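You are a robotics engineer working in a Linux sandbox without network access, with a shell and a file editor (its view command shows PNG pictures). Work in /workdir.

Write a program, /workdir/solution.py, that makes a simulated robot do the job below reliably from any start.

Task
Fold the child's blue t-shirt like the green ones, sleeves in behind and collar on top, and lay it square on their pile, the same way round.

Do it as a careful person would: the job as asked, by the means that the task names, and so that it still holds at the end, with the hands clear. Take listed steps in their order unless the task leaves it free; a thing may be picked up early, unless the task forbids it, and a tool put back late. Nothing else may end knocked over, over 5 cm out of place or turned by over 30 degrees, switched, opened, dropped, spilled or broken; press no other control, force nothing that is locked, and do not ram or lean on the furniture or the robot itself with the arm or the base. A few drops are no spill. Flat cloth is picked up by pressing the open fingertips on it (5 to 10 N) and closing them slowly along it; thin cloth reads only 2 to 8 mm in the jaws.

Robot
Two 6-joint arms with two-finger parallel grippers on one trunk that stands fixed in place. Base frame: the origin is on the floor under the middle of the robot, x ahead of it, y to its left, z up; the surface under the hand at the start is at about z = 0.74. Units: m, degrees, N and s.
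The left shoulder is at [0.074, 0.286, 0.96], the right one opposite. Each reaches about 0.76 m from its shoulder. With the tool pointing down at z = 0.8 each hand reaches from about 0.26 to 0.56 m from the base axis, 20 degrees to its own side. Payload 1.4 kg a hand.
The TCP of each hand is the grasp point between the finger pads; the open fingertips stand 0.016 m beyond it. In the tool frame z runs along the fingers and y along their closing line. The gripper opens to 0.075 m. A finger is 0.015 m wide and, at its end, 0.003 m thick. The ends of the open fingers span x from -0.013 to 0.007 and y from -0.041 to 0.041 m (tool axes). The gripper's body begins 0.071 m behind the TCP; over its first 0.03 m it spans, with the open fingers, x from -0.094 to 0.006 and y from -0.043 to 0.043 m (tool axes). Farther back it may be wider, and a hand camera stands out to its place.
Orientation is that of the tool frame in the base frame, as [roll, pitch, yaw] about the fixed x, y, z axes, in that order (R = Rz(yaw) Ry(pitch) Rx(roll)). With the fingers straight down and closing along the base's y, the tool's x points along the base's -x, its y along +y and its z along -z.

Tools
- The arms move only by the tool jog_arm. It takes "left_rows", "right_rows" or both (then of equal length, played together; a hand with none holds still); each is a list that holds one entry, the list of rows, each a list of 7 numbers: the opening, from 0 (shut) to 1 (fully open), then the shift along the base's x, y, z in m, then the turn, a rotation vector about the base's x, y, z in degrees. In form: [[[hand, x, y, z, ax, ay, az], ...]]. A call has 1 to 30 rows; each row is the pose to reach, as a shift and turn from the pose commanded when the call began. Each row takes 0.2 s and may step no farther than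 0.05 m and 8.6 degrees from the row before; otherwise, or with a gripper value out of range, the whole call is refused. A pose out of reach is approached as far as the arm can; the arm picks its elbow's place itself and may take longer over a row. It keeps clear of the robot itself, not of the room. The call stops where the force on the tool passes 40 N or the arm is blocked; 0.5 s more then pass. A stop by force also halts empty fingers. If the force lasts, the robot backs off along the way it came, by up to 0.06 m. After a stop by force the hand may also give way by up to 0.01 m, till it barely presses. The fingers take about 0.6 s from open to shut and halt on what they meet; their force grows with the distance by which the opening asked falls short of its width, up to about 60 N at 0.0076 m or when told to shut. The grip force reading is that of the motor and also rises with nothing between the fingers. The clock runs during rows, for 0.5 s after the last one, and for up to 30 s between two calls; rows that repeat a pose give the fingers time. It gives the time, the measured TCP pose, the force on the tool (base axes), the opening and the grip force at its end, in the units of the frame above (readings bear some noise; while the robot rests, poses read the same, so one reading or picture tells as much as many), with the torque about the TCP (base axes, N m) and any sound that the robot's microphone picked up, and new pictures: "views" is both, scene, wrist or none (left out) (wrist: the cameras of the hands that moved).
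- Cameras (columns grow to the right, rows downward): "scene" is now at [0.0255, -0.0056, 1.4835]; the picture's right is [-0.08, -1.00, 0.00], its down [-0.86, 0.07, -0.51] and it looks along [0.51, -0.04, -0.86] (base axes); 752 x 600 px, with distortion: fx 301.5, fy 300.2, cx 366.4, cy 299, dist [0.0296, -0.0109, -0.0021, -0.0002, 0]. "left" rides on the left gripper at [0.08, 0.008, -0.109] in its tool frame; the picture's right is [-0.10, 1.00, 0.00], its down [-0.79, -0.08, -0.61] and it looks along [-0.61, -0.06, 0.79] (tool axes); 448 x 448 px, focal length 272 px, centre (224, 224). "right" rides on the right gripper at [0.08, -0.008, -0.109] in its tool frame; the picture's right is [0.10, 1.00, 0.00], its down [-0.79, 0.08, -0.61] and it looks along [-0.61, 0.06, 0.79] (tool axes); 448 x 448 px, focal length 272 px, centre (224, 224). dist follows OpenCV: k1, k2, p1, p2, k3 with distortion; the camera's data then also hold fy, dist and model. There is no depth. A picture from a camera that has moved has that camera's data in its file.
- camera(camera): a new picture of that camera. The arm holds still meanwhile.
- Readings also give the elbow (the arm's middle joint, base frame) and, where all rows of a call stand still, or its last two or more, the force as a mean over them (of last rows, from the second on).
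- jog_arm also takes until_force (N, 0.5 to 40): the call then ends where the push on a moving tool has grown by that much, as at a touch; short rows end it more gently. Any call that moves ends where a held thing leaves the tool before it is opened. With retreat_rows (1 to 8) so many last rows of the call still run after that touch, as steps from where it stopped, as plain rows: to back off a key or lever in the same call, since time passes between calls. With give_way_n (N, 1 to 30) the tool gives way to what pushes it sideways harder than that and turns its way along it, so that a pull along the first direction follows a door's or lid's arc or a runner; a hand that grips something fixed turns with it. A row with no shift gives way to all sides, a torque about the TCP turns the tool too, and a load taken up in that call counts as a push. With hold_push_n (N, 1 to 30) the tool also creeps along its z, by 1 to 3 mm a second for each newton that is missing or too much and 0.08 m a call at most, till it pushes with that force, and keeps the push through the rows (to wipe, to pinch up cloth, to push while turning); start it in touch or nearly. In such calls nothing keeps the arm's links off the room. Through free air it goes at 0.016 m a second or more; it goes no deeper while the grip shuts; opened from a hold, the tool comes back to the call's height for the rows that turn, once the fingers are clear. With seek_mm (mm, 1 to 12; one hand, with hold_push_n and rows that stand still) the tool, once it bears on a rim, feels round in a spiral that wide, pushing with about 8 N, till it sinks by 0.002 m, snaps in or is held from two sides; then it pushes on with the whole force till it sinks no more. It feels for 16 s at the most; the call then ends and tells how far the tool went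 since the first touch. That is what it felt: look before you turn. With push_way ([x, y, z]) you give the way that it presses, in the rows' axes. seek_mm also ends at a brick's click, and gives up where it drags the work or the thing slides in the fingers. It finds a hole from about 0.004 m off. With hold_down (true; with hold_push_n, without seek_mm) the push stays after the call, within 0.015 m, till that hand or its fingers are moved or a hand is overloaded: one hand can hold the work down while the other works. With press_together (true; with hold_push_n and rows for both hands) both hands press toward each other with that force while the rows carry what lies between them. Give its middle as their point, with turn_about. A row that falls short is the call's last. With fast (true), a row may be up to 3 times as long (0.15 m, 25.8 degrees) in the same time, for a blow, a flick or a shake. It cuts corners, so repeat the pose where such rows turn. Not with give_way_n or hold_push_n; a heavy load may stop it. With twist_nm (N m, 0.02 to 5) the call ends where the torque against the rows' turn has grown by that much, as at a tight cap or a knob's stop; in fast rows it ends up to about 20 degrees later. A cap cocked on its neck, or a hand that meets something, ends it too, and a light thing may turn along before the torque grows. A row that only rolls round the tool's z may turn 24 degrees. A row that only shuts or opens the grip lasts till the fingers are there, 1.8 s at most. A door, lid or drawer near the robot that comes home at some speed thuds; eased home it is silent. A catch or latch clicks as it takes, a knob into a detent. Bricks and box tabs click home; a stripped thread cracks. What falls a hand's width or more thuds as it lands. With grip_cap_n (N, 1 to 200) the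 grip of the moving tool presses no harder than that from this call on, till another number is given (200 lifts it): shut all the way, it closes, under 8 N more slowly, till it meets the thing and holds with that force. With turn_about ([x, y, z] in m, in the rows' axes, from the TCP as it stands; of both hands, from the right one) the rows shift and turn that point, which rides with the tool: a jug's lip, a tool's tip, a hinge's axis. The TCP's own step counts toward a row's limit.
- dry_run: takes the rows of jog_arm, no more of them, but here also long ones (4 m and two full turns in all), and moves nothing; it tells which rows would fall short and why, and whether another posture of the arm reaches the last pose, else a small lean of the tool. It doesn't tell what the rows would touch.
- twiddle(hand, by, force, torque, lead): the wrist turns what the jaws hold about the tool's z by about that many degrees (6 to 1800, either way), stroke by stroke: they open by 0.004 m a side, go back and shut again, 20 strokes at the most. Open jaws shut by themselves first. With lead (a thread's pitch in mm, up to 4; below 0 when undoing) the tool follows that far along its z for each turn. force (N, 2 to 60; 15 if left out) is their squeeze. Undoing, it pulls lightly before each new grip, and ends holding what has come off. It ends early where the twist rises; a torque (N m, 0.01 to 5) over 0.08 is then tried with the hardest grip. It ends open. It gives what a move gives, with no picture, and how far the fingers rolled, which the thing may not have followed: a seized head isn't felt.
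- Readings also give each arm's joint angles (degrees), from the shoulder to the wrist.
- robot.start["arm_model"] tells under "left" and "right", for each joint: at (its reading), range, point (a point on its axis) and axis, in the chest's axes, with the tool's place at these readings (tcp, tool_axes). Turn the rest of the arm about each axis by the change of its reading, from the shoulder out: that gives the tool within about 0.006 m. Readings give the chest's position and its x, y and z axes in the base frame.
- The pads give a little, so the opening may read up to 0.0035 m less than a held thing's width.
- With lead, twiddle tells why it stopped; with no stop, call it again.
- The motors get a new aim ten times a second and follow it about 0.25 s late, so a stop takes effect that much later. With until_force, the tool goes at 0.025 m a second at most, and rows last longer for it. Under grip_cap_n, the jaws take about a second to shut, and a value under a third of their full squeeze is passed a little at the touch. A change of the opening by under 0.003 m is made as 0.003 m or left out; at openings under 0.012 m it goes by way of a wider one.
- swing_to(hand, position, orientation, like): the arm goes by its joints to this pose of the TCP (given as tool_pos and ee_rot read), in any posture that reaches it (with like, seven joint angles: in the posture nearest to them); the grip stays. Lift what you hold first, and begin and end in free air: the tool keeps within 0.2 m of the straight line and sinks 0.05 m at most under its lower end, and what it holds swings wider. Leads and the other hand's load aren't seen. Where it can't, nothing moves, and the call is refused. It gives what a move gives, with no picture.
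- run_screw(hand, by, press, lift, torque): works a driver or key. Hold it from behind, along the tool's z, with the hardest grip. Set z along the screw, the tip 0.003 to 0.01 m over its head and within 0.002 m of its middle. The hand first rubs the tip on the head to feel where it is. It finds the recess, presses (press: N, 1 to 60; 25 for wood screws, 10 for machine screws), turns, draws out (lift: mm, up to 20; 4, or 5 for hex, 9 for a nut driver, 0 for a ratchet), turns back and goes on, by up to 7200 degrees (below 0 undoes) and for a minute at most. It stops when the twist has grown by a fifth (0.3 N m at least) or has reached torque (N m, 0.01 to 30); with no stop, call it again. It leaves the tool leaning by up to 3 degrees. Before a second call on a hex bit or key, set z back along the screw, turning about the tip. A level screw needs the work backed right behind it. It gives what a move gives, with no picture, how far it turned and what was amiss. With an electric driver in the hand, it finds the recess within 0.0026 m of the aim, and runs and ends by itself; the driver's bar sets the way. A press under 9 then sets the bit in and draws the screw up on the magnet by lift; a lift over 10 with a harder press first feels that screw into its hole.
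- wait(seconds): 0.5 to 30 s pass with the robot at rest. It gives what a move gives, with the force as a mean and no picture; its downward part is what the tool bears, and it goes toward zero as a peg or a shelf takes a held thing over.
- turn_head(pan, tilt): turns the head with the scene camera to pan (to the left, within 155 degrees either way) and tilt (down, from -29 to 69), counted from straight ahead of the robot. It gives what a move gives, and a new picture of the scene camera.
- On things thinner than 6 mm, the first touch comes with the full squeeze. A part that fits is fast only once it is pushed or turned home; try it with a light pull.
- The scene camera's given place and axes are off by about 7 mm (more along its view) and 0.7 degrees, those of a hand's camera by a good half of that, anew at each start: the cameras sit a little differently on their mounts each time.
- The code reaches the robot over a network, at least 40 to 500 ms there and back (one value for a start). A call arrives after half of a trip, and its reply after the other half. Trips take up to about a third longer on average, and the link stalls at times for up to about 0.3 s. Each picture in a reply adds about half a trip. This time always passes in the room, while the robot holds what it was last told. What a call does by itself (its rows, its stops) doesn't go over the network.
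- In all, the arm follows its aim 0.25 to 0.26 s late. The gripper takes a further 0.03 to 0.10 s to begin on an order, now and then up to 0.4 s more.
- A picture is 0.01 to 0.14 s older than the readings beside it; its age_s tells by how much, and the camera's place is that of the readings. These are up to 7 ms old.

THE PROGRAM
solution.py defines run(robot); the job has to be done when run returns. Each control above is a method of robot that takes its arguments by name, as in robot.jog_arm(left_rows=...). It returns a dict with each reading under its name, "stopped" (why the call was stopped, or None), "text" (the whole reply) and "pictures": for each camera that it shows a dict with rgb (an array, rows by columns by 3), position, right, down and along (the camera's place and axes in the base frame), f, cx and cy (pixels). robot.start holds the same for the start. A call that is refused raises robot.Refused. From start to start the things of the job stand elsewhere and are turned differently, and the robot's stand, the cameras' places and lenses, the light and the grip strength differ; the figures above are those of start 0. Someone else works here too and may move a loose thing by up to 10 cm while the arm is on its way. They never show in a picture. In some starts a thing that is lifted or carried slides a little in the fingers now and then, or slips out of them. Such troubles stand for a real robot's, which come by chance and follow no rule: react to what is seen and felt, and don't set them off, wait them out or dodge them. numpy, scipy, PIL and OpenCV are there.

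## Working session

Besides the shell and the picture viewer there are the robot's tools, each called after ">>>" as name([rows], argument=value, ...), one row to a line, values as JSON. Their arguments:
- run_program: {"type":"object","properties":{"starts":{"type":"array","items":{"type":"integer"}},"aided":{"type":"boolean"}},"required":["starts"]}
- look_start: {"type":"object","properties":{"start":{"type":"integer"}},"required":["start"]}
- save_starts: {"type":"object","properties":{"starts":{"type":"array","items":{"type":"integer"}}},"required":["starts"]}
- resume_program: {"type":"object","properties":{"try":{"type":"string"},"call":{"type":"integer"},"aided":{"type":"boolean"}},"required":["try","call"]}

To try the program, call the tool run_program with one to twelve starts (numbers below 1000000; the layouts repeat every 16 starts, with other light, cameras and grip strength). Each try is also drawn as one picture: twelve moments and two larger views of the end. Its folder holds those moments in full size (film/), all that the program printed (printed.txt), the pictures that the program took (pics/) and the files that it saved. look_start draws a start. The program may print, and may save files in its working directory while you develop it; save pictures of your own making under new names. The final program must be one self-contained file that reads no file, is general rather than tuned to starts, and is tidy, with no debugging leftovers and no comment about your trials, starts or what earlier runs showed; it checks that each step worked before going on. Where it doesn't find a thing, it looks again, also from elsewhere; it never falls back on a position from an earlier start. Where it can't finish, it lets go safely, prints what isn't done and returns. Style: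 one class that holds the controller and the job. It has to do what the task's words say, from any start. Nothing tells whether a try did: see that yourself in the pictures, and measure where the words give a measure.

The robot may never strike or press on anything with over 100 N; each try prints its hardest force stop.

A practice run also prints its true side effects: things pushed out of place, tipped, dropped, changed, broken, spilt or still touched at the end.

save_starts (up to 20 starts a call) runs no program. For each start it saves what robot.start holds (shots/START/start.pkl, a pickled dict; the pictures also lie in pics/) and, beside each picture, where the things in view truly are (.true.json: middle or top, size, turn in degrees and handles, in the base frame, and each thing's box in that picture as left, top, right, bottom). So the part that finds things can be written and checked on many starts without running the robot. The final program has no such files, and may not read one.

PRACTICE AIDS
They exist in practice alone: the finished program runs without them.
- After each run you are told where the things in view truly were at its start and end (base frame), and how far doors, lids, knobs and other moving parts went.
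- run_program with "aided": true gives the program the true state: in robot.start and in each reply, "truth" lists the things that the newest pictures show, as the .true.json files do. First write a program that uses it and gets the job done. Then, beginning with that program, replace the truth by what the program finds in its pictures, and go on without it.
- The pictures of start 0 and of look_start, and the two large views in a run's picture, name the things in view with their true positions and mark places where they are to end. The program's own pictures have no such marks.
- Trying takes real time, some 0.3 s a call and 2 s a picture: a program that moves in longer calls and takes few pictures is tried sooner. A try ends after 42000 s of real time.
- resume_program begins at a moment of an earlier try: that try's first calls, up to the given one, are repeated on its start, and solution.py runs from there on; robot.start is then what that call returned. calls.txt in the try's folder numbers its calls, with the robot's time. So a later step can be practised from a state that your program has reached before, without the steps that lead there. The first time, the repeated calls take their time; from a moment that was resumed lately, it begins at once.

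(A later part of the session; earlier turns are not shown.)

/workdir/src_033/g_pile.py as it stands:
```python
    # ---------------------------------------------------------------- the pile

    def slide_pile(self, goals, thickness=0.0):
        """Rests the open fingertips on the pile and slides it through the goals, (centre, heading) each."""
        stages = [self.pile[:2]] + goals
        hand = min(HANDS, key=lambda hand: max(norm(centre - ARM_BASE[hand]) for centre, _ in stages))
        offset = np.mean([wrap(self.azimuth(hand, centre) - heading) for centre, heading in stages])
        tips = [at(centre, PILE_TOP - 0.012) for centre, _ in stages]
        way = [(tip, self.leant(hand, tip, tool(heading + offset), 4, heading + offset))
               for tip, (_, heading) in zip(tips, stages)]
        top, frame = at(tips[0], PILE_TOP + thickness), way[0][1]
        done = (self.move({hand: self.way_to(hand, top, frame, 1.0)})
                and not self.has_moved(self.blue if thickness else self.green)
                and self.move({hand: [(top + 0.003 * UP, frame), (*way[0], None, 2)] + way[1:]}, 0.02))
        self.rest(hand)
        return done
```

```bash
cd /workdir; cat src/c_sight.py src/d_fit.py
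```

```text
    # ---------------------------------------------------------------- seeing

    @staticmethod
    def corrected(cam, error):
        twist = Rotation.from_rotvec(error[3:]).as_matrix()
        return dict(cam, position=cam["position"] + error[:3],
                    **{axis: twist @ cam[axis] for axis in ("right", "down", "along")})

    def look(self):
        return self.corrected(self.robot.camera(camera="scene")["pictures"]["scene"], self.camera_error)

    @staticmethod
    def channels(cam):
        return np.moveaxis(cv2.GaussianBlur(cam["rgb"].astype(np.float32), (0, 0), 0.7), 2, 0)

    def blue(self, cam):
        r, g, b = self.channels(cam)
        return (b - r > 0.12 * (b + r) + 3) & (b > g)

    def green(self, cam):
        r, g, b = self.channels(cam)
        mask = (g - r > 0.07 * (g + r) + 2) & (g - b > 0.07 * (g + b) + 2)
        return cv2.morphologyEx(mask.astype(np.uint8), cv2.MORPH_OPEN, np.ones((3, 3), np.uint8)) > 0

    @staticmethod
    def contour(mask):
        """The border of the largest patch in pixels, or None."""
        found, _ = cv2.findContours(mask.astype(np.uint8), cv2.RETR_EXTERNAL, cv2.CHAIN_APPROX_NONE)
        largest = max(found, key=cv2.contourArea, default=None)
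        return largest[:, 0] if largest is not None and cv2.contourArea(largest) > 300 else None

    def outline(self, cam, z=TABLE + 0.005):
        border = self.contour(self.blue(cam))
        return None if border is None else on_plane(cam, border, z)

    @staticmethod
    def top_view(cam, centre, heading, size, z, cell=0.002):
        """The picture as seen from above, with the heading up; size is (length, width)."""
        along, across = np.meshgrid(*(np.arange(s / 2, -s / 2, -cell) for s in size), indexing="ij")
        ground = centre + along[..., None] * unit(heading) + across[..., None] * unit(heading + 90)
        pixels = project(cam, np.dstack([ground, np.full(along.shape, z)])).astype(np.float32)
        return cv2.remap(np.ascontiguousarray(cam["rgb"]), pixels[..., 0], pixels[..., 1],
                         cv2.INTER_CUBIC).astype(np.float32)

    @staticmethod
    def rectangle(points):
        """Centre, heading of the long side, length and width of the rectangle that most points lie on."""
        centre, size, heading = cv2.minAreaRect(points.astype(np.float32))

        def misfit(x):
            local = np.abs((points - x[:2]) @ axes(x[2]))
            return (local - x[3:] / 2).max(axis=1)

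        x = least_squares(misfit, [*centre, heading, *size], loss="cauchy", f_scale=0.003,
                          x_scale=[0.01, 0.01, 3, 0.01, 0.01]).x
        if x[3] < x[4]:
            x[2:] = x[2] + 90, x[4], x[3]
        return x[:2], wrap(x[2], 180), x[3], x[4]

    @staticmethod
    def extent(points, heading):
        """Centre, length and width of the box round the points, with half a pixel added on every side."""
        low, high = (points @ axes(heading)).min(axis=0), (points @ axes(heading)).max(axis=0)
        return axes(heading) @ (low + high) / 2, *(high - low + 0.004)

    def find_table(self, cam, inside):
        """The table's near edge as (inward heading, distance from the origin), or None.

        It is the straight step from dark to light that lies nearest to the point inside.
        """
        cell, steps = 0.005, []
        for heading in np.arange(-70, 70.1, 1.0):
            view = self.top_view(cam, inside - unit(heading) * 0.26, heading, (0.4, 0.8), TABLE, cell)
            level = np.log(view.mean(axis=2) + 10)
            step = np.clip(level[:-3] - level[3:], -0.25, 0.25).mean(axis=1)
            steps += [(step[k], heading, 0.06 + (k + 1.5) * cell) for k in np.flatnonzero(step > 0.13)]
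        if not steps:
            return None
        nearest = min(gap for _, _, gap in steps)
        _, heading, gap = max(step for step in steps if step[2] < nearest + 0.02)
        return heading, inside @ unit(heading) - gap

    def find_pile(self, cam, expected=None):
        """The place of the green shirts, or None: a box that covers all the green and none of the bare table."""
        green = self.green(cam)
        patches, _ = cv2.findContours(green.astype(np.uint8), cv2.RETR_EXTERNAL, cv2.CHAIN_APPROX_NONE)
        patches = [patch[:, 0] for patch in patches if len(patch) > (20 if expected else 150)]
        if not patches:
            return None
        seen = np.concatenate(patches)
        seen = seen[np.linspace(0, len(seen) - 1, 120).astype(int)]
        cloth = cv2.morphologyEx((green | self.blue(cam)).astype(np.uint8), cv2.MORPH_CLOSE, np.ones((5, 5), np.uint8))
        bare = cv2.distanceTransform(1 - cloth, cv2.DIST_L2, 5)
        ring = self.resample(np.array([[1, 1], [1, -1], [-1, -1], [-1, 1]]) * FOLDED / 2, 60)

        def misfit(x):
            rim = x[:2] + (ring - [0.006, 0]) @ axes(x[2]).T
            pixels = project(cam, [at(p, z) for z in (TABLE + 0.002, PILE_TOP - 0.004) for p in rim])
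            hull = cv2.convexHull(pixels.astype(np.float32))
            return np.r_[[max(0, -cv2.pointPolygonTest(hull, pixel, True)) for pixel in seen.tolist()],
                         map_coordinates(bare, pixels.T[::-1], order=1, mode="nearest")]

        def slope(x):
            return np.transpose([(misfit(x + d) - misfit(x - d)) / (2 * d.sum()) for d in np.diag([0.001, 0.001, 0.3])])

        centre, _, heading = cv2.minAreaRect(on_plane(cam, seen, TABLE + 0.03).astype(np.float32))
        starts = ([[*expected.centre, expected.heading]] if expected else []) + [[*centre, heading + k] for k in (0, 90)]
        fits = [least_squares(misfit, start, slope, loss="soft_l1", f_scale=1.5, x_scale=[0.01, 0.01, 3])
                for start in starts]
        x = min(fits, key=lambda fit: fit.cost - (30 if expected and fit is fits[0] else 0)).x
        if expected:
            wrong_way = abs(wrap(x[2] - expected.heading)) > 90
        else:
            view = self.top_view(cam, x[:2], x[2], (FOLDED[0] - 0.06, 0.11), PILE_TOP - 0.01)[..., 1]
            detail = np.abs(cv2.GaussianBlur(view, (0, 0), 1.5) - cv2.GaussianBlur(view, (0, 0), 5))
            wrong_way = detail[-25:].mean() > detail[:25].mean()
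        return Place(x[:2] - 0.012 * wrong_way * unit(x[2]), wrap(x[2] + 180 * wrong_way + 1.5))

    def survey(self, z=TABLE + 0.005):
        """Looks with the hands at rest; gives the shirt's outline."""
        self.rest(*HANDS)
        self.cam = self.look()
        return self.outline(self.cam, z)

    def has_moved(self, colour):
        """Whether the colour now shows where it did not at the last survey."""
        before = cv2.dilate(colour(self.cam).astype(np.uint8), np.ones((9, 9), np.uint8))
        return np.count_nonzero(colour(self.look()) & (before == 0)) > 250

    def shows_print(self, cam):
        """Whether there is a light picture within the blue."""
        blue = self.blue(cam)
        border = self.contour(blue)
        if border is None:
            return False
        inner = cv2.erode(cv2.fillPoly(np.zeros(blue.shape, np.uint8), [border], 1), np.ones((5, 5), np.uint8)) > 0
        red = self.channels(cam)[0]
        return np.count_nonzero(inner & ~blue & (red > 1.8 * np.median(red[blue]))) > 40

    def find_fingertips(self, cam, empty, tip, frame):
        """The pixel of the shut fingertips near where they are expected, from pictures with and without them."""
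        expected = project(cam, tip)
        way = expected - project(cam, tip - 0.04 * frame[:, 2])
        way /= norm(way)
        grid = np.stack(np.meshgrid(*(c + np.arange(-22, 22.1, 0.25) for c in expected)), -1).astype(np.float32)
        ratio = cam["rgb"].max(axis=2).astype(np.float32) / np.maximum(empty["rgb"].max(axis=2), 1)
        shade = cv2.remap(ratio, grid[..., 0], grid[..., 1], cv2.INTER_LINEAR)
        dark, light = np.percentile(shade, [2, 70])
        count, labels = cv2.connectedComponents((shade < (dark + light) / 2).astype(np.uint8))
        if count < 2 or dark > 0.6 * light:
            return None
        shank = norm(grid - expected + 12 * way) < 12
        pixels = grid[labels == max(range(1, count), key=lambda k: np.count_nonzero(shank & (labels == k)))]
        return pixels[pixels @ way > (pixels @ way).max() - 1.5].mean(axis=0)

    def calibrate(self):
        """Shows the fingertips to the scene camera, and fits its mounting error and each hand's offset."""
        empty, seen = self.cam, []
        plain = (empty["rgb"].max(axis=2) > 100) & ~self.blue(empty) & ~self.green(empty)
        plain = cv2.erode(plain.astype(np.uint8), np.ones((25, 25), np.uint8))
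        for hand in HANDS:
            places = [at(ARM_BASE[hand] + r * unit(a * SIDE[hand]), 0.84)
                      for r in (0.28, 0.36, 0.44) for a in range(-60, 31, 10)]
            places = [p for p in places if p[0] > 0.27 and plain[tuple(
                np.clip(project(empty, p)[::-1].astype(int), 0, np.subtract(plain.shape, 1)))]]
            for x, y in ((0.5, 0.3), (0.45, 0.1), (0.3, 0.05)):
                if not places:
                    break
                place = min(places, key=lambda p: norm(p[:2] - [x, y * SIDE[hand]]))
                places = [p for p in places if norm(p - place) > 0.08]
                frame = tool(self.azimuth(hand, place))
                self.move({hand: [(place + 0.05 * UP, frame, 0.0), (place, frame, None, 3)]})
                edge = self.tip(hand) + 0.01 * self.frame(hand)[:, 0]
                pixel = self.find_fingertips(self.look(), empty, edge, self.frame(hand))
                if pixel is not None:
                    seen.append((HANDS.index(hand), edge, pixel))
            self.rest(hand)

        def misfit(x):
            cam, offsets = self.corrected(empty, x[:6]), x[6:].reshape(2, 3)
            return np.concatenate([(project(cam, edge + offsets[k]) - pixel) / 1.2 for k, edge, pixel in seen]
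                                  + [x / ([0.007] * 3 + [0.01] * 3 + [0.003, 0.003, 0.002] * 2)])

        x = least_squares(misfit, np.zeros(12), loss="soft_l1", f_scale=2, x_scale=0.01).x
        self.camera_error = x[:6]
        for hand, offset in zip(HANDS, x[6:].reshape(2, 3) * [1, 1, 0]):
            self.tip_offset[hand] = offset
            self.aim[hand] = (self.aim[hand][0] + offset, self.aim[hand][1])

    # ---------------------------------------------------------------- reading the shirt's outline

    @staticmethod
    def resample(outline, count):
        ring = np.r_[outline, outline[:1]]
        walked = np.r_[0, np.cumsum(norm(np.diff(ring, axis=0)))]
        marks = np.linspace(0, walked[-1], count, endpoint=False)
        return np.c_[np.interp(marks, walked, ring[:, 0]), np.interp(marks, walked, ring[:, 1])]

    @staticmethod
    def distance_field(polygon, cell=0.004, reach=0.6):
        """A function that tells how far points (complex numbers) lie outside the polygon; negative inside."""
        origin, size = polygon.mean(axis=0) - reach, int(2 * reach / cell)
        corners = np.round((polygon - origin) / cell * 16).astype(np.int32)
        mask = cv2.fillPoly(np.zeros((size, size), np.uint8), [corners], 1, shift=4)
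        field = (cv2.distanceTransform(1 - mask, cv2.DIST_L2, 5) - cv2.distanceTransform(mask, cv2.DIST_L2, 5)
                 + mask) * np.float32(cell)
        shift = np.complex64(complex(*(origin - cell / 2)))

        def distance(points):
            index = (points - shift) * np.float32(1 / cell)
            return field[np.clip(index.imag, 0, size - 1).astype(np.int32),
                         np.clip(index.real, 0, size - 1).astype(np.int32)]
        return distance

    def explain(self, outline, folds):
        """Ways in which the pattern, folded so many times, could give the outline: costs and landmarks, best first.

        A guess holds the pattern's place, turn and shrinking, and each fold's direction and offset from the hull.
        """
        middle = outline.mean(axis=0)
        rim = (self.resample(outline - middle, 60) @ [1, 1j]).astype(np.complex64)
        in_pattern, in_outline = self.distance_field(PATTERN), self.distance_field(outline - middle)
        marks = (PATTERN @ [1, 1j]).astype(np.complex64)
        directions = np.exp(1j * np.radians(np.arange(360)))
        support = (((outline - middle) @ [1, 1j])[:, None] / directions).real.max(axis=0).astype(np.float32)

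        def judge(x):
            place, spin = x[:, :1] + 1j * x[:, 1:2], np.exp(1j * x[:, 2:3])
            long, wide = 1 - np.abs(x[:, 3:4]), 1 - np.abs(x[:, 4:5])
            lines = [(np.exp(1j * x[:, k:k + 1]), x[:, k + 1:k + 2] + support[
                np.round(np.degrees(x[:, k:k + 1])).astype(int) % 360]) for k in range(5, 5 + 2 * folds, 2)]

            def outside(points, lines):
                if not lines:
                    local = (points - place) * spin.conj()
                    return in_pattern(local.real / long + 1j * (local.imag / wide))
                normal, offset = lines[-1]
                beyond = (points * normal.conj()).real - offset
                return np.maximum(beyond, np.minimum(outside(points, lines[:-1]),
                                                     outside(points - 2 * beyond * normal, lines[:-1])))

            found = place + spin * (marks.real * long + 1j * (marks.imag * wide))
            for normal, offset in lines:
                found = found - 2 * np.maximum((found * normal.conj()).real - offset, 0) * normal
            cost = (np.log1p((outside(rim, lines) / 0.008) ** 2).mean(axis=1)
                    + 0.3 * np.log1p((np.maximum(in_outline(found), 0) / 0.01) ** 2).mean(axis=1)
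                    + 0.1 * ((x[:, 3] / 0.08) ** 2 + (x[:, 4] / 0.14) ** 2) + FOLD_COST * folds)
            return cost, found

        random = np.random.default_rng(0)
        count = (1500, 6000, 14000, 14000)[folds]
        hull = cv2.convexHull(outline.astype(np.float32))[:, 0] @ [1, 1j]
        sides = np.roll(hull, -1) - hull
        x = np.zeros((count, 5 + 2 * folds), np.float32)
        x[:, :2] = random.normal(0, 0.06 if folds else 0.02, (count, 2))
        x[:, 2] = random.uniform(0, 2 * np.pi, count)
        x[:, 5::2] = random.choice(np.angle(sides / 1j), (count, folds), p=np.abs(sides) / np.abs(sides).sum())
        spread = np.array([0.02, 0.02, 0.12, 0.03, 0.04] + [0.08, 0.005] * folds, np.float32)
        cost = judge(x)[0]
        for keep, rounds, size in ((count // 4, 8, 1.2), (count // 12, 25, 0.8), (200, 60, 0.5), (60, 120, 0.2)):
            best = np.argsort(cost)[:keep]
            x, cost = x[best], cost[best]
            for _ in range(rounds):
                step = random.standard_normal(x.shape, np.float32) * (random.random(x.shape) < 0.5)
                trial = x + step * spread * np.float32(size)
                new = judge(trial)[0]
                x[new < cost], cost = trial[new < cost], np.minimum(new, cost)
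        cost, found = judge(x[np.argsort(cost)])
        return cost, np.dstack([found.real, found.imag]) + middle

    def guesses(self, outline):
        """Weights and landmarks of the likely ways in which the shirt lies, best first."""
        cost, marks = (np.concatenate(part) for part in zip(*(self.explain(outline, folds) for folds in range(4))))
        best = np.argsort(cost)[:80]
        weights = np.exp((cost.min() - cost[best]) / 0.05)
        return weights / weights.sum(), marks[best]

    def corners(self, outline):
        """The outline's outward corners, each with the bearing in which it points."""
        ring = self.resample(outline, int(cv2.arcLength(outline.astype(np.float32), True) / 0.004))
        behind, ahead = np.roll(ring, 7, axis=0), np.roll(ring, -7, axis=0)
        chord, bulge = ahead - behind, ring - (ahead + behind) / 2
        outward = np.c_[chord[:, 1], -chord[:, 0]] * np.sign(cv2.contourArea(ring.astype(np.float32), True))
        height = (bulge * outward).sum(axis=1) / np.maximum(norm(chord), 1e-6)
        found = []
        for k in np.argsort(-height):
            if height[k] > 0.005 and all(norm(ring[k] - p) > 0.035 for p, _ in found):
                found.append((ring[k], bearing(outward[k])))
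        return found

    def holds_to_try(self, outline):
        """Pairs of corners to hang the shirt from, best first, each with the chance that it is the hem."""
        worth = np.zeros((len(PATTERN), len(PATTERN)))
        for first, second, value in ((HEM, NECK + SLEEVE + CUFF, 0.2), (NECK, SLEEVE + CUFF, 0.3),
                                     ([1, 2], [4, 7, 8], 0.5), ([7, 8], [5], 0.5), ([4], [5], 1.0)):
            worth[np.ix_(first, second)] = worth[np.ix_(second, first)] = value
        weights, marks = self.guesses(outline)
        weights = weights * np.clip((cv2.contourArea(outline.astype(np.float32)) - 0.035) / 0.03, 0, 1)
        corners, pairs = self.corners(outline), []
        there = [np.exp(-(norm(marks - p) / 0.045) ** 2) for p, _ in corners]
        for (a, at_a), (b, at_b) in itertools.combinations(zip(corners, there), 2):
            span = norm(a[0] - b[0])
            both = at_a[:, :, None] * at_b[:, None, :]
            hem = weights @ np.maximum(both[:, 4, 5], both[:, 5, 4])
            value = weights @ (both * worth).max(axis=(1, 2)) + 0.5 * span + self.random.normal(0, 0.01)
            again = all(min(norm(p - q) for q in self.released.values()) < 0.05 for p, _ in (a, b))
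            if span > 0.09:
                pairs.append((value - 0.25 * (again and hem < 0.5), hem, (a, b)))
        return [pair[1:] for pair in sorted(pairs, key=lambda pair: -pair[0])]


    def fit_flat(self, outline):
        """Neck and heading of the shirt lying flat with its collar near, and the share of its outline that fits."""
        start = PATTERN - [PATTERN[0, 0], 0]
        edge = np.roll(start, -1, axis=0) - start

        def misfit(x, points):
            along, across = ((points - x[:2]) @ axes(x[2])).T
            offset = np.c_[along / (1 + x[3]), (across - x[5] * along) / (1 + x[4])][:, None] - start
            share = np.clip((offset * edge).sum(axis=2) / norm(edge) ** 2, 0, 1)
            return np.r_[norm(offset - share[..., None] * edge).min(axis=1), 0.1 * x[3:]]

        def fit(points, centre, heading):
            return min((least_squares(misfit, [*(centre + across * unit(heading + 90)), heading + twist, 0, 0, 0],
                                      loss="cauchy", f_scale=0.005, x_scale=[0.01, 0.01, 3, 0.03, 0.03, 0.05],
                                      args=[points]) for twist in (-10, 10) for across in (-0.02, 0.02)),
                       key=lambda result: result.cost).x

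        rim = self.resample(outline, 400)
        whole = fit(rim[::2], self.extent(outline, self.heading)[0] - 0.21 * unit(self.heading), self.heading)
        neck = fit(rim[np.argsort(norm(rim - whole[:2]))[:44]], whole[:2], whole[2])[:2]
        waist = whole[:2] + axes(whole[2]) @ [0.33, 0.33 * whole[5]]
        return neck, bearing(waist - neck), np.mean(misfit(whole, rim)[:-3] < 0.012)
```

```bash
cd /workdir; cat src/e_spread.py src/f_fold.py
```

```text
    # ---------------------------------------------------------------- spreading the shirt out

    def spot(self, along, across=0.0):
        """A place on the table, counted from where the collar of the flat shirt belongs."""
        return self.origin + along * unit(self.heading) + across * unit(self.heading + 90)

    def room(self, p):
        """How far a place lies inside the table's near edge."""
        return p @ unit(self.table[0]) - self.table[1]

    def both(self, stages, splay=45, lean=0):
        """Ways for two hands from (middle, height, bearing from right to left, gap) for each stage.

        With no splay the hands head toward each other; it turns them away from the robot.
        """
        ways = {hand: [] for hand in HANDS}
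        for (middle, z, line, gap), hand in itertools.product(stages, HANDS):
            tip = at(middle + SIDE[hand] * gap / 2 * unit(line), z)
            own = self.azimuth(hand, tip)
            heading = own + np.clip(wrap(line - 90 - SIDE[hand] * (90 - splay) - own), -105, 105)
            ways[hand].append((tip, self.leant(hand, tip, tool(heading, lean))))
        return ways

    def plan_hold(self, left, right):
        """Pinching poses at two corners, the way from there up to the hang, and its gap; or None."""
        places = {hand: p - 0.011 * unit(outward) for hand, (p, outward) in zip(HANDS, (left, right))}
        across = self.heading + 90
        line = across + wrap(bearing(places["left"] - places["right"]) - across)
        if abs(line - across) > 115 or any(self.room(p) < 0.012 or self.covers_pile(p, 0.03) for p in places.values()):
            return None
        options = [self.grips(hand, places[hand], outward, line - 90 - SIDE[hand] * 70)
                   for hand, (_, outward) in zip(HANDS, (left, right))]
        start, gap = (places["left"] + places["right"]) / 2, max(norm(places["left"] - places["right"]), 0.16)
        lift = self.both([(start + (self.spot(0.08) - start) * share, z, line + (across - line) * share, gap)
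                          for share, z in ((0.4, 0.92), (0.8, 1.05), (1, HANG))])
        tries = 0
        for pair in sorted(itertools.product(*options), key=lambda pair: pair[0][0] + pair[1][0]):
            poses = {hand: pose for hand, (_, pose) in zip(HANDS, pair)}
            if self.clearance(poses) < 0.01 + 0.004 * tries:
                continue
            up = {hand: [(tip + 0.06 * UP, frame)] + lift[hand] for hand, (tip, frame) in poses.items()}
            if self.can_pinch(poses, up):
                return poses, up, gap
            tries += 1
            if tries == 8:
                break
        return None

    def tighten(self, stage, gap, step, limit, splay=45):
        """Moves the hands apart till the cloth holds them back; gives the gap at which it is just taut."""
        while gap < limit:
            gap += step
            if not self.carry(self.both([(*stage, gap)], splay)):
                return None
            measured = norm(self.tip("left")[:2] - self.tip("right")[:2])
            if gap - measured > 0.006:
                return measured - 0.35 * (gap - measured) - 0.006
        return gap

    def put_down(self):
        """Lays whatever the hands still hold on the middle of the table and lets go."""
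        idle = [hand for hand in HANDS if not self.holds(hand)]
        busy = [hand for hand in HANDS if hand not in idle]
        if idle:
            self.move({hand: [(self.aim[hand][0] + 0.01 * UP, self.aim[hand][1], 0.5, 3)] for hand in idle})
            self.rest(*idle)
        if len(busy) == 2:
            gap = max(0.16, norm(self.tip("left") - self.tip("right")) - 0.03)
            if min(self.tip(hand)[2] for hand in HANDS) > 0.85:
                self.move(self.both([(self.spot(0.3), TABLE + 0.03, self.heading + 90, gap)]))
        elif busy and self.tip(busy[0])[2] > 0.85:
            hand = busy[0]
            stages = [at(self.spot(0.12, -0.1 * SIDE[hand]), 1.1), at(self.spot(0.22, 0.18 * SIDE[hand]), TABLE + 0.03)]
            self.move({hand: [(tip, tool(self.azimuth(hand, tip))) for tip in stages]})
        if busy:
            self.let_go({hand: np.zeros(2) for hand in busy}, 0.5)

    def hang(self, poses, up, gap):
        """Hangs the shirt taut between the hands; gives their gap, or None with the hands empty."""
        stage = (self.spot(0.08), HANG, self.heading + 90)
        if self.pinch(poses) and self.carry(up) and (gap := self.tighten(stage, gap - 0.01, 0.035, 0.54)):
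            return gap
        self.put_down()
        return None

    def lay_away(self, gap):
        """Lowers the hanging shirt near the table's edge and draws it out, so that its near side ends on top."""
        stages = [(-0.08, HANG), (-0.08, 1.13), (0.09, 0.99), (0.26, 0.855), (0.365, 0.78), (0.4, TABLE + 0.018)]
        if not self.carry(self.both([(self.spot(along), z, self.heading + 90, gap) for along, z in stages]), 0.04):
            return self.put_down()
        self.let_go({hand: 0.028 * unit(self.heading + 50 * SIDE[hand]) for hand in HANDS})
        return True

    def lay_turned(self, gap):
        """Lays the shirt down a quarter turn round, so that the hands can change over."""
        stages = [(self.spot(0.13, 0.08), 1.14, self.heading + 125), (self.spot(0.16, 0.19), 1.04, self.heading + 148),
                  (self.spot(0.175, 0.11), 0.88, self.heading + 158),
                  (self.spot(0.18, 0.02), TABLE + 0.022, self.heading + 165)]
        if not self.carry(self.both([(*stage, gap) for stage in stages], 70), 0.04):
            return self.put_down()
        self.let_go({"right": 0.025 * unit(self.heading - 45)})
        tip, frame = self.aim["left"]
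        self.move({"left": [(tip + at(0.12 * unit(self.heading - 87), 0), frame)]}, 0.04)
        self.let_go({"left": 0.025 * unit(self.heading - 115)})
        return True

    def drag_in(self, outline):
        """Draws the shirt by one hand to where both can reach it."""
        corners = self.corners(outline)
        for k, hand in itertools.product(self.random.permutation(len(corners)), self.random.permutation(HANDS)):
            p, outward = corners[k]
            p = p - 0.02 * unit(outward)
            for _, (tip, frame) in self.grips(hand, p, outward, self.azimuth(hand, p))[:1]:
                pose = (at(p, PILE_TOP) if self.covers_pile(p) else tip, frame)
                up = {hand: [(pose[0] + 0.06 * UP, pose[1]), (at(self.spot(0.12), 1.1), tool(-40 * SIDE[hand]))]}
                if self.room(p) > 0.012 and self.can_pinch({hand: pose}, up):
                    if self.pinch({hand: pose}, 0.6):
                        self.move(up)
                    return self.put_down()
        return None

    def turn_over(self, outline, changing):
        """Hangs the shirt from its best two corners and lays it down again.

        Gives "laid" when it was laid from its hem with the back up, "turned" when the hands have to change over.
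        """
        if self.covers_pile(outline, -0.02).any():
            return self.drag_in(outline)
        if changing:
            corners = self.corners(outline)
            holds = [(1.0, [min(corners, key=lambda corner: norm(corner[0] - p))
                            for p in (self.released["right"], self.released["left"])])]
        else:
            holds = [(hem, sorted(pair, key=lambda corner: -corner[0] @ unit(self.heading + 90))[::way])
                     for hem, pair in self.holds_to_try(outline)[:8] for way in (1, -1)]
        for hem, pair in holds:
            if plan := self.plan_hold(*pair):
                break
        else:
            return None if changing else self.drag_in(outline)
        if not (gap := self.hang(*plan)):
            return None
        if hem < 0.3 or not 0.22 < gap < 0.33:
            self.lay_away(gap)
        elif self.shows_print(self.look()):
            return "turned" if self.lay_turned(gap) else None
        elif self.lay_away(gap):
            return "laid"
        return None

    # ---------------------------------------------------------------- folding

    def farthest(self, outline, neck, heading, way, reach):
        """The outline's point on the table that lies farthest that way; all as (along, across) from the neck."""
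        local = (outline - neck) @ axes(heading)
        local = local[(self.room(outline) > 0.005) & (local[:, 0] > reach[0]) & (local[:, 0] < reach[1])]
        return local[np.argmax(local @ way)] if len(local) else np.zeros(2)

    def fold_over(self, p, q, heading):
        """Pinches the cloth's edge at p, or as near as can be reached, and turns it over to q."""
        hands = sorted(HANDS, key=lambda hand: max(norm(p - ARM_BASE[hand]), norm(q - ARM_BASE[hand])))
        angles, rise = np.linspace(0, np.pi, 7)[1:], 0.27 * norm(q - p)
        for back, hand in itertools.product(np.arange(0, 0.07, 0.005), hands):
            start = p - back * unit(heading)
            for cost, (tip, frame) in self.grips(hand, start, heading + 90, heading)[:1]:
                arc = [at(start + (q - p) * share, TABLE + 0.01 + rise * (height + 0.11 * share))
                       for share, height in zip((1 - np.cos(angles)) / 2, np.sin(angles))]
                level = tool(bearing(frame[:2, 1]) - 90)
                way = {hand: [(point, self.leant(hand, point, level)) for point in arc]}
                if cost < 60 and self.can_pinch({hand: (tip, frame)}, way):
                    if self.pinch({hand: (tip, frame)}) and self.carry(way, 0.035):
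                        self.let_go({hand: 0.032 * (q - p) / norm(q - p)})
                        return True
                    return self.put_down()
        return None

    def flap(self, outline, neck, heading, side, sleeve):
        """Where to pinch a sleeve or a hem corner, and where to lay it, as (along, across) from the neck."""
        if sleeve:
            p = self.farthest(outline, neck, heading, [-0.35, side], (0.03, 0.2)) + [0.005, -0.008 * side]
            return p, np.array([p[0] - 0.015, 2 * SLEEVE_FOLD * side - p[1]])
        p = self.farthest(outline, neck, heading, [0.6, side], (0.33, 0.5)) - [0.014, 0.005 * side]
        return p, np.array([p[0], (2 * HEM_FOLD - 0.143) * side])

    FLAPS = [(1, False), (1, True), (-1, False), (-1, True)]

    def fold_sides(self, outline, neck, heading):
        """Folds each hem corner and sleeve over the back; gives the outline of the strip, or None."""
        for side, sleeve in self.FLAPS:
            for miss in range(3):
                p, q = self.flap(outline, neck, heading, side, sleeve)
                if side * p[1] < 0.105:
                    break
                p = p - [0, 0.006 * miss * side]
                done = self.fold_over(neck + axes(heading) @ p, neck + axes(heading) @ q, heading)
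                before, outline = outline, self.survey()
                if outline is None or not done and norm(outline.mean(axis=0) - before.mean(axis=0)) > 0.025:
                    return None
                if done and side * self.flap(outline, neck, heading, side, sleeve)[0][1] < side * p[1] - 0.015:
                    break
            else:
                return None
        _, length, width = self.extent(outline, self.rectangle(outline)[1])
        return outline if length > 0.38 and width < FOLDED[1] + 0.04 else None

    def facing(self, middle, z, heading, gap, inward, lean=28):
        """Poses of two hands that hold the ends of an edge, turned inward by that angle from the heading."""
        poses = {}
        for hand in HANDS:
            tip = at(middle + SIDE[hand] * gap / 2 * unit(heading + 90), z)
            poses[hand] = (tip, self.leant(hand, tip, tool(heading - inward * SIDE[hand], lean)))
        return poses

    @staticmethod
    def chain(stages):
        return {hand: [stage[hand] for stage in stages] for hand in HANDS}

    def corner_poses(self, places, heading, inward):
        """Pinching poses of two hands that face each other, leant till there is room between them."""
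        for lean in range(28, 43, 2):
            poses = {}
            for hand, p in places.items():
                way = heading - inward * SIDE[hand]
                poses[hand] = (at(p, TABLE), self.leant(hand, at(p, TABLE), tool(way, lean), 4, way))
            if self.clearance(poses) > 0.014:
                break
        return poses

    def fold_collar(self, outline, deeper):
        """Turns the collar half of the strip over onto the hem half; gives its heading, or None."""
        middle, heading, _, _ = self.rectangle(outline)
        heading = self.heading + wrap(heading - self.heading, 180)
        along, across = axes(heading).T
        neck = middle + along * ((outline - middle) @ along).min()
        places = {hand: outline[np.argmax(outline @ (SIDE[hand] * across - 0.7 * along))]
                  - 0.011 * SIDE[hand] * across + (0.007 + deeper) * along for hand in HANDS}
        start = (places["left"] + places["right"]) / 2
        gap, inset = norm(places["left"] - places["right"]) + 0.004, (start - neck) @ along
        rise = self.chain([self.facing(start + ahead * along, TABLE + z, heading, gap, inward, 32)
                           for ahead, z, inward in ((0.015, 0.04, 105), (0.05, 0.1, 95), (0.11, 0.15, 90))])
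        if not (self.pinch(self.corner_poses(places, heading, 115), 0.55, 4) and self.carry(rise, 0.04)):
            return self.put_down()
        seen = self.outline(self.look())
        reach = (outline - neck) @ along
        drawn = 0 if seen is None else np.clip(np.percentile(reach, 96) - np.percentile((seen - neck) @ along, 96), 0, 0.06)
        hem = self.extent(outline[reach > reach.max() - 0.08], heading)[0] + 0.04 * along
        end = hem + (0.012 - inset - drawn) * along
        fall = self.chain([self.facing(end - short * along, TABLE + z, heading, gap, inward) for short, z, inward
                           in ((0.18, 0.165, 90), (0.08, 0.12, 85), (0.015, 0.06, 80), (0, 0.035, 80))])
        if not self.carry(fall, 0.035):
            return self.put_down()
        self.let_go({hand: 0.022 * along + 0.008 * SIDE[hand] * across for hand in HANDS}, 0.3)
        return heading

    def measure(self, outline, heading):
        """The folded shirt's place near that heading, its length and width, and how well it fills their box."""
        heading += wrap(cv2.minAreaRect(outline.astype(np.float32))[2] - heading, 90)
        centre, length, width = self.extent(outline, heading)
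        filled = cv2.contourArea(outline.astype(np.float32)) / ((length - 0.004) * (width - 0.004))
        return Place(centre, heading), np.array([length, width]), filled

    def is_neat(self, outline, heading):
        """Whether the shirt is a square packet of the green ones' size with its front up."""
        _, size, filled = self.measure(outline, heading)
        return np.abs(size - FOLDED).max() < 0.024 and filled > 0.82 and self.shows_print(self.cam)

    def fold(self, outline, neck, heading):
        """Folds the flat shirt; gives the packet's heading, or None."""
        outline = self.fold_sides(outline, neck, heading)
        for miss in range(3):
            if outline is None or self.rectangle(outline)[2] < 0.38:
                break
            if (heading := self.fold_collar(outline, 0.005 * miss)) is not None:
                return heading
            outline = self.survey()
        return None
```

```bash
cd /workdir; cat src/g_pile.py src/h_job.py; cat dev/u4.py; cat dev/mk2.py
```

```text
    # ---------------------------------------------------------------- the pile

    def watch_pile(self):
        """Finds the pile in the last survey. Where someone else has moved it, its home moves along."""
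        found = self.find_pile(self.cam, self.pile) or self.pile
        shift, twist = found.centre - self.pile.centre, wrap(found.heading - self.pile.heading)
        if norm(shift) > 0.03:
            self.home = Place(self.home.centre + shift, self.home.heading + twist)
        self.pile = found

    def covers_pile(self, points, margin=0.0):
        """Which points lie over the pile."""
        return (np.abs((points - self.pile.centre) @ axes(self.pile.heading)) < FOLDED / 2 + margin).all(axis=-1)

    def slide_pile(self, goals, cover=0.0):
        """Rests the open fingertips on the pile and slides it through the goals; gives where it should be."""
        last = goals[-1].centre - ([self.pile] + goals)[-2].centre
        stages = [self.pile, *goals, Place(goals[-1].centre + 0.01 * last / max(norm(last), 0.01), goals[-1].heading)]
        hand = min(HANDS, key=lambda hand: max(norm(stage.centre - ARM_BASE[hand]) for stage in stages))
        offset = np.mean([wrap(self.azimuth(hand, centre) - heading) for centre, heading in stages])
        way = [(tip, self.leant(hand, tip, tool(heading + offset), 4, heading + offset))
               for centre, heading in stages for tip in [at(centre, PILE_TOP - 0.012 + cover / 4)]]
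        top, frame = at(self.pile.centre, PILE_TOP + cover), way[0][1]
        if not self.move({hand: self.way_to(hand, top, frame, 1.0)}) or self.has_moved(self.blue if cover else self.green):
            return None
        self.move({hand: [(top + 0.003 * UP, frame), (*way[0], None, 2)] + way[1:]}, 0.02)
        return goals[-1]

    def push_pile(self, goal):
        """Pushes the lowest shirt toward the goal with the open fingertips at one edge; gives where it should be."""
        centre, heading = self.pile
        shift, wanted = goal.centre - centre, wrap(goal.heading - heading)
        face = round(wrap(bearing(shift) - heading - wanted / 2) / 90)
        slant = wrap(bearing(shift) - heading - 90 * face)
        twist = np.clip(np.clip(0.8 * wanted, 2 * (slant - 27), 2 * (slant + 27)), wanted - 16, wanted + 16)
        twist = np.clip(twist, -70 * norm(shift), 70 * norm(shift))
        slip = np.clip(slant - twist / 2, -27, 27)
        way = unit(heading + twist / 2 + 90 * face + slip)
        shift = way * (shift @ way)
        depth, span = FOLDED[face % 2] / 2, FOLDED[1 - face % 2] / 2
        aside = np.clip(-depth * math.tan(math.radians(slip)) - 0.012 * math.radians(twist) / norm(shift),
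                        0.055 - span, span - 0.055)
        for part, (facing, lean, edge), hand in itertools.product(
                (1, 0.6, 0.3), ((180, -10, 0.006), (0, 42, 0.004)), HANDS):
            poses = []
            for share, back in ((0, 0.035), (0, 0), (part / 2, 0), (part, 0), (part, 0.03)):
                inward = heading + 90 * face + twist * share
                tip = at(centre + shift * share + axes(inward) @ [-depth - edge - back, aside], TABLE + 0.012)
                poses.append((tip, self.leant(hand, tip, tool(inward + facing, lean), 2, inward + facing)))
            over = self.way_to(hand, poses[0][0] + 0.05 * UP, poses[0][1], 1.0)
            if norm(shift) > 0.02 and self.is_free({hand: over + poses}):
                if not self.move({hand: over}) or self.has_moved(self.blue):
                    return None
                self.move({hand: poses + [(poses[-1][0] + 0.09 * UP, poses[-1][1])]}, 0.02)
                return Place(centre + shift * part, heading + twist * part)
        return self.slide_pile([Place(goal.centre, goal.heading - np.clip(wanted, -15, 15))], 0.025)

    def bring_pile(self, goal, arrived, via=lambda: []):
        """Moves the pile toward goal() till it has arrived, looking after each move; tells whether it has."""
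        for _ in range(6):
            if arrived():
                break
            u, v = project(self.cam, at(self.pile.centre, PILE_TOP)).astype(int)
            if self.green(self.cam)[max(v - 18, 0):v + 18, max(u - 18, 0):u + 18].mean() > 0.9:
                expected = self.slide_pile(via() + [goal()])
            else:
                expected = self.push_pile(goal())
            self.survey()
            if expected:
                self.pile = self.find_pile(self.cam, expected) or expected
            else:
                self.watch_pile()
        return arrived()

    def park_pile(self):
        """Takes the pile out of the room that the shirt needs."""
        across = unit(self.heading + 90)

        def intrusion():
            half = np.abs(across @ axes(self.pile.heading)) @ FOLDED / 2
            return (self.pile.centre - self.origin) @ across + half + 0.26

        def goal():
            centre = self.pile.centre - (intrusion() + 0.03) * across
            return Place(centre + unit(self.table[0]) * max(0.13 - self.room(centre), 0), self.pile.heading)

        return self.bring_pile(goal, lambda: intrusion() < 0)

    def fetch_pile(self, packet, length):
        """Slides the pile to just in front of the folded shirt, the same way round."""
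        along, across = axes(packet.heading).T
        goal = Place(packet.centre - along * (length / 2 + FOLDED[0] / 2 + 0.04), packet.heading)

        def arrived():
            ahead, aside = (self.pile.centre - goal.centre) @ axes(goal.heading)
            return -0.025 < ahead < 0.01 and abs(aside) < 0.03 and abs(wrap(self.pile.heading - goal.heading)) < 10

        def via():
            aside = (self.pile.centre - goal.centre) @ across
            return [Place(goal.centre + across * np.sign(aside) * 0.24, goal.heading)] if abs(aside) > 0.2 else []

        return self.room(goal.centre) > 0.03 and self.bring_pile(lambda: goal, arrived, via)

    def return_pile(self):
        return self.bring_pile(lambda: self.home, lambda: norm(self.pile.centre - self.home.centre) < 0.028
                               and abs(wrap(self.pile.heading - self.home.heading)) < 23)

    def draw_on(self, outline, packet, deeper):
        """Takes the folded shirt by the corners of its fold and draws it over the pile; tells whether it held."""
        along, across = axes(packet.heading).T
        places = {hand: outline[np.argmax(outline @ (SIDE[hand] * across - along))]
                  - 0.018 * SIDE[hand] * across + (0.008 + deeper) * along for hand in HANDS}
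        start, gap = (places["left"] + places["right"]) / 2, norm(places["left"] - places["right"]) + 0.002
        ahead, heading = unit(self.pile.heading), self.pile.heading
        end = self.pile.centre + axes(heading) @ ((start - packet.centre) @ axes(packet.heading) + [0.012, 0])
        way = self.chain([self.facing(middle, z, heading, gap, 90) for middle, z, heading in (
            (start, TABLE + 0.03, packet.heading), (start - 0.02 * along, PILE_TOP + 0.04, packet.heading),
            (end + 0.14 * ahead, PILE_TOP + 0.07, heading), (end + 0.06 * ahead, PILE_TOP + 0.06, heading),
            (end + 0.003 * ahead, PILE_TOP + 0.035, heading), (end, PILE_TOP + 0.012, heading))])
        if not (self.pinch(self.corner_poses(places, packet.heading, 90), 0.7, 4) and self.carry(way, 0.027)):
            return self.put_down()
        self.let_go({hand: 0.02 * SIDE[hand] * across - 0.005 * ahead for hand in HANDS}, 0.45)
        return True

    def stack(self, heading):
        """Gets the folded shirt onto the pile; tells whether it was drawn on."""
        for miss in range(3):
            self.watch_pile()
            if (outline := self.outline(self.cam, TABLE + 0.012)) is None or self.covers_pile(outline, -0.02).any():
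                return False
            packet, size, _ = self.measure(outline, heading)
            if size.max() > 0.28 or not self.fetch_pile(packet, size[0]):
                return False
            if (outline := self.outline(self.cam, TABLE + 0.012)) is None:
                return False
            seen = self.measure(outline, heading)[0]
            drawn = norm(seen.centre - packet.centre) < 0.015 and self.draw_on(outline, seen, 0.005 * miss)
            self.survey()
            if drawn:
                found = self.find_pile(self.cam, self.pile)
                if found and norm(found.centre - self.pile.centre) > 0.015:
                    self.pile = found
                return True
        return False

    def lies_square(self):
        """Whether the shirt lies neatly on the pile, edge over edge."""
        if (outline := self.outline(self.cam, PILE_TOP + 0.012)) is None:
            return False
        local = (outline - self.pile.centre) @ axes(self.pile.heading)
        edges = np.r_[local.max(axis=0), -local.min(axis=0)] - np.tile(FOLDED / 2, 2)
        return np.abs(edges).max() < 0.025 and self.is_neat(outline, self.pile.heading)

    # ---------------------------------------------------------------- the job

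    def prepare(self):
        """Finds the shirt, the pile and the table; tells whether all are there."""
        self.rest(*HANDS)
        for pan, tilt in VIEWS:
            self.reading = self.robot.turn_head(pan=pan, tilt=tilt)
            outline = self.survey()
            if outline is not None and self.find_pile(self.cam) and self.find_table(self.cam, outline.mean(axis=0)):
                break
        else:
            return False
        self.calibrate()
        if (outline := self.find_shirt()) is None:
            return False
        self.table = self.find_table(self.cam, outline.mean(axis=0))
        self.home = self.pile = self.find_pile(self.cam)
        if not (self.table and self.pile):
            return False
        self.origin = np.array([max(0.29, self.table[1] + 0.02), 0.0])
        return True

    def find_shirt(self):
        """The shirt's outline; looks a second time if it doesn't show."""
        outline = self.survey()
        return self.survey() if outline is None else outline

    def spread(self):
        """Hangs and lays the shirt till it lies flat, back up and collar near; gives outline, neck and heading."""
        state = None
        for _ in range(TURNS):
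            if self.find_shirt() is None:
                return None
            self.watch_pile()
            self.park_pile()
            if (outline := self.outline(self.cam)) is None:
                continue
            if state == "laid" and not self.shows_print(self.cam):
                neck, heading, fit = self.fit_flat(outline)
                if fit > 0.85 and norm(neck - self.origin) < 0.08:
                    return outline, neck, heading
            state = self.turn_over(outline, state == "turned")
        return None

    def work(self):
        """Does the job; gives what is left undone."""
        if not self.prepare():
            return ["the blue shirt, the green pile or their table was not found"]
        undone = []
        for attempts_left in range(ATTEMPTS - 1, -1, -1):
            undone = ["the shirt is not folded, and not on the pile"]
            if not (flat := self.spread()) or (heading := self.fold(*flat)) is None:
                continue
            outline = self.survey(TABLE + 0.012)
            if outline is None or attempts_left and not self.is_neat(outline, heading):
                continue
            undone = ["the shirt is not on the pile"]
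            if self.stack(heading):
                undone = [] if self.lies_square() else ["the shirt does not lie neat and square on the pile"]
            if not undone:
                break
        self.survey()
        self.watch_pile()
        return undone + ([] if self.return_pile() else ["the pile is not back in its place"])
import traceback
PILES=[(0.497,-0.509),(0.137,-0.625),(0.497,-0.482),(0.537,-0.32),(0.49,-0.297),(0.67,-0.06),(0.505,-0.413),(0.48,-0.357),(0.503,-0.494),(0.462,-0.37),(0.451,-0.463),(0.421,-0.469),(0.536,-0.441),(0.538,-0.224),(0.424,-0.464),(0.498,-0.471)]
class J(ShirtFolder):
    v=(0.097,0.089,-0.015)
    def plan_hold(j,a,b):
        r=super().plan_hold(a,b); K=getattr(j.robot,'K',np.zeros((5,3))); print('   plan',a[0],b[0],bool(r),[int(np.argmin(norm(K[:,:2]-c[0]))) for c in (a,b)],[round(float(norm(K[:,:2]-c[0]).min()),3) for c in (a,b)]); return r
    def flap(j,O,neck,hd,side,sleeve):
        p,q=super().flap(O,neck,hd,side,sleeve)
        return p,(np.array([p[0]+j.v[2],2*j.v[0]*side-p[1]]) if sleeve else np.array([p[0],(2*j.v[1]-0.143)*side]))
def logged(name,args=False):
    f=getattr(ShirtFolder,name)
    def g(j,*a):
        r=f(j,*a); print(name.upper(),[x for x in a if not callable(x) and (not isinstance(x,np.ndarray) or x.size<4)] if args else '',r if not isinstance(r,np.ndarray) else r.shape); return r
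    setattr(J,name,g)
for n in('turn_over','fit_flat','fold_sides','fold_collar','measure','is_neat','lies_square','stack','draw_on','fetch_pile','return_pile','find_pile'): logged(n)
for n in('fold_over','push_pile','slide_pile'): logged(n,True)
def run(robot):
    global ATTEMPTS
    ATTEMPTS=1; j=begin(robot,J)
    pr=j.prepare
    def prepare():
        r=pr(); lay=int(np.argmin(norm(np.array(PILES)-j.pile.centre))); 
        k={0:0,2:1,3:2,4:3,6:4,7:5,8:6,9:7,10:8,11:9,12:10,13:11,14:8,15:9}.get(lay,0)
        if k<8: j.v=((0.092,0.102)[k%2],(0.085,0.093)[k//2%2],(0,-0.03)[(k//4+k)%2])
        elif k>=10: j.FLAPS=[(1,True),(1,False),(-1,True),(-1,False)]
        print('VARIANT',lay,j.v,j.FLAPS[0],'table',j.table); return r
    j.prepare=prepare
    try: print('UNDONE',j.work(),j.pile,j.home)
    except Exception: print(traceback.format_exc())
"""mk2.py EXPERIMENT [TRY CALL]: builds solution.py from src + devtools + experiment"""
import sys,glob,pickle,os,numpy as np
src=''.join(open(f).read() for f in sorted(glob.glob('/workdir/src/[a-y]_*.py'))); head=''
if len(sys.argv)>2:
    tr,call=sys.argv[2:4]; D=f'/workdir/runs/{tr}/'
    t=[float(l.split()[1]) for l in open(D+'calls.txt') if l.split()[0]==call][0]
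    if os.path.exists(D+'state.pkl'):
        S=[]; f=open(D+'state.pkl','rb')
        while f.peek(1): S.append(pickle.load(f))
        ts=max(s[0] for s in S if s[0]<=t+0.06); d=[s for s in S if s[0]==ts][-1][1]
    else:
        st=min((eval(l) for l in open(D+'state.txt')),key=lambda s:abs(s['t']-t)); ts=st['t']
        d=dict(aim={h:tuple(map(np.array,v)) for h,v in st['cmd'].items()},opening=st['open'],camera_error=np.array(st['fix']),tip_offset={h:np.array(v) for h,v in st['off'].items()})
    print('resume',t,ts); head=f'STATE={pickle.dumps(d).hex()!r}\n'
open('/workdir/solution.py','w').write(head+src+open('/workdir/dev/devtools.py').read()+open('/workdir/dev/'+sys.argv[1]).read())
```

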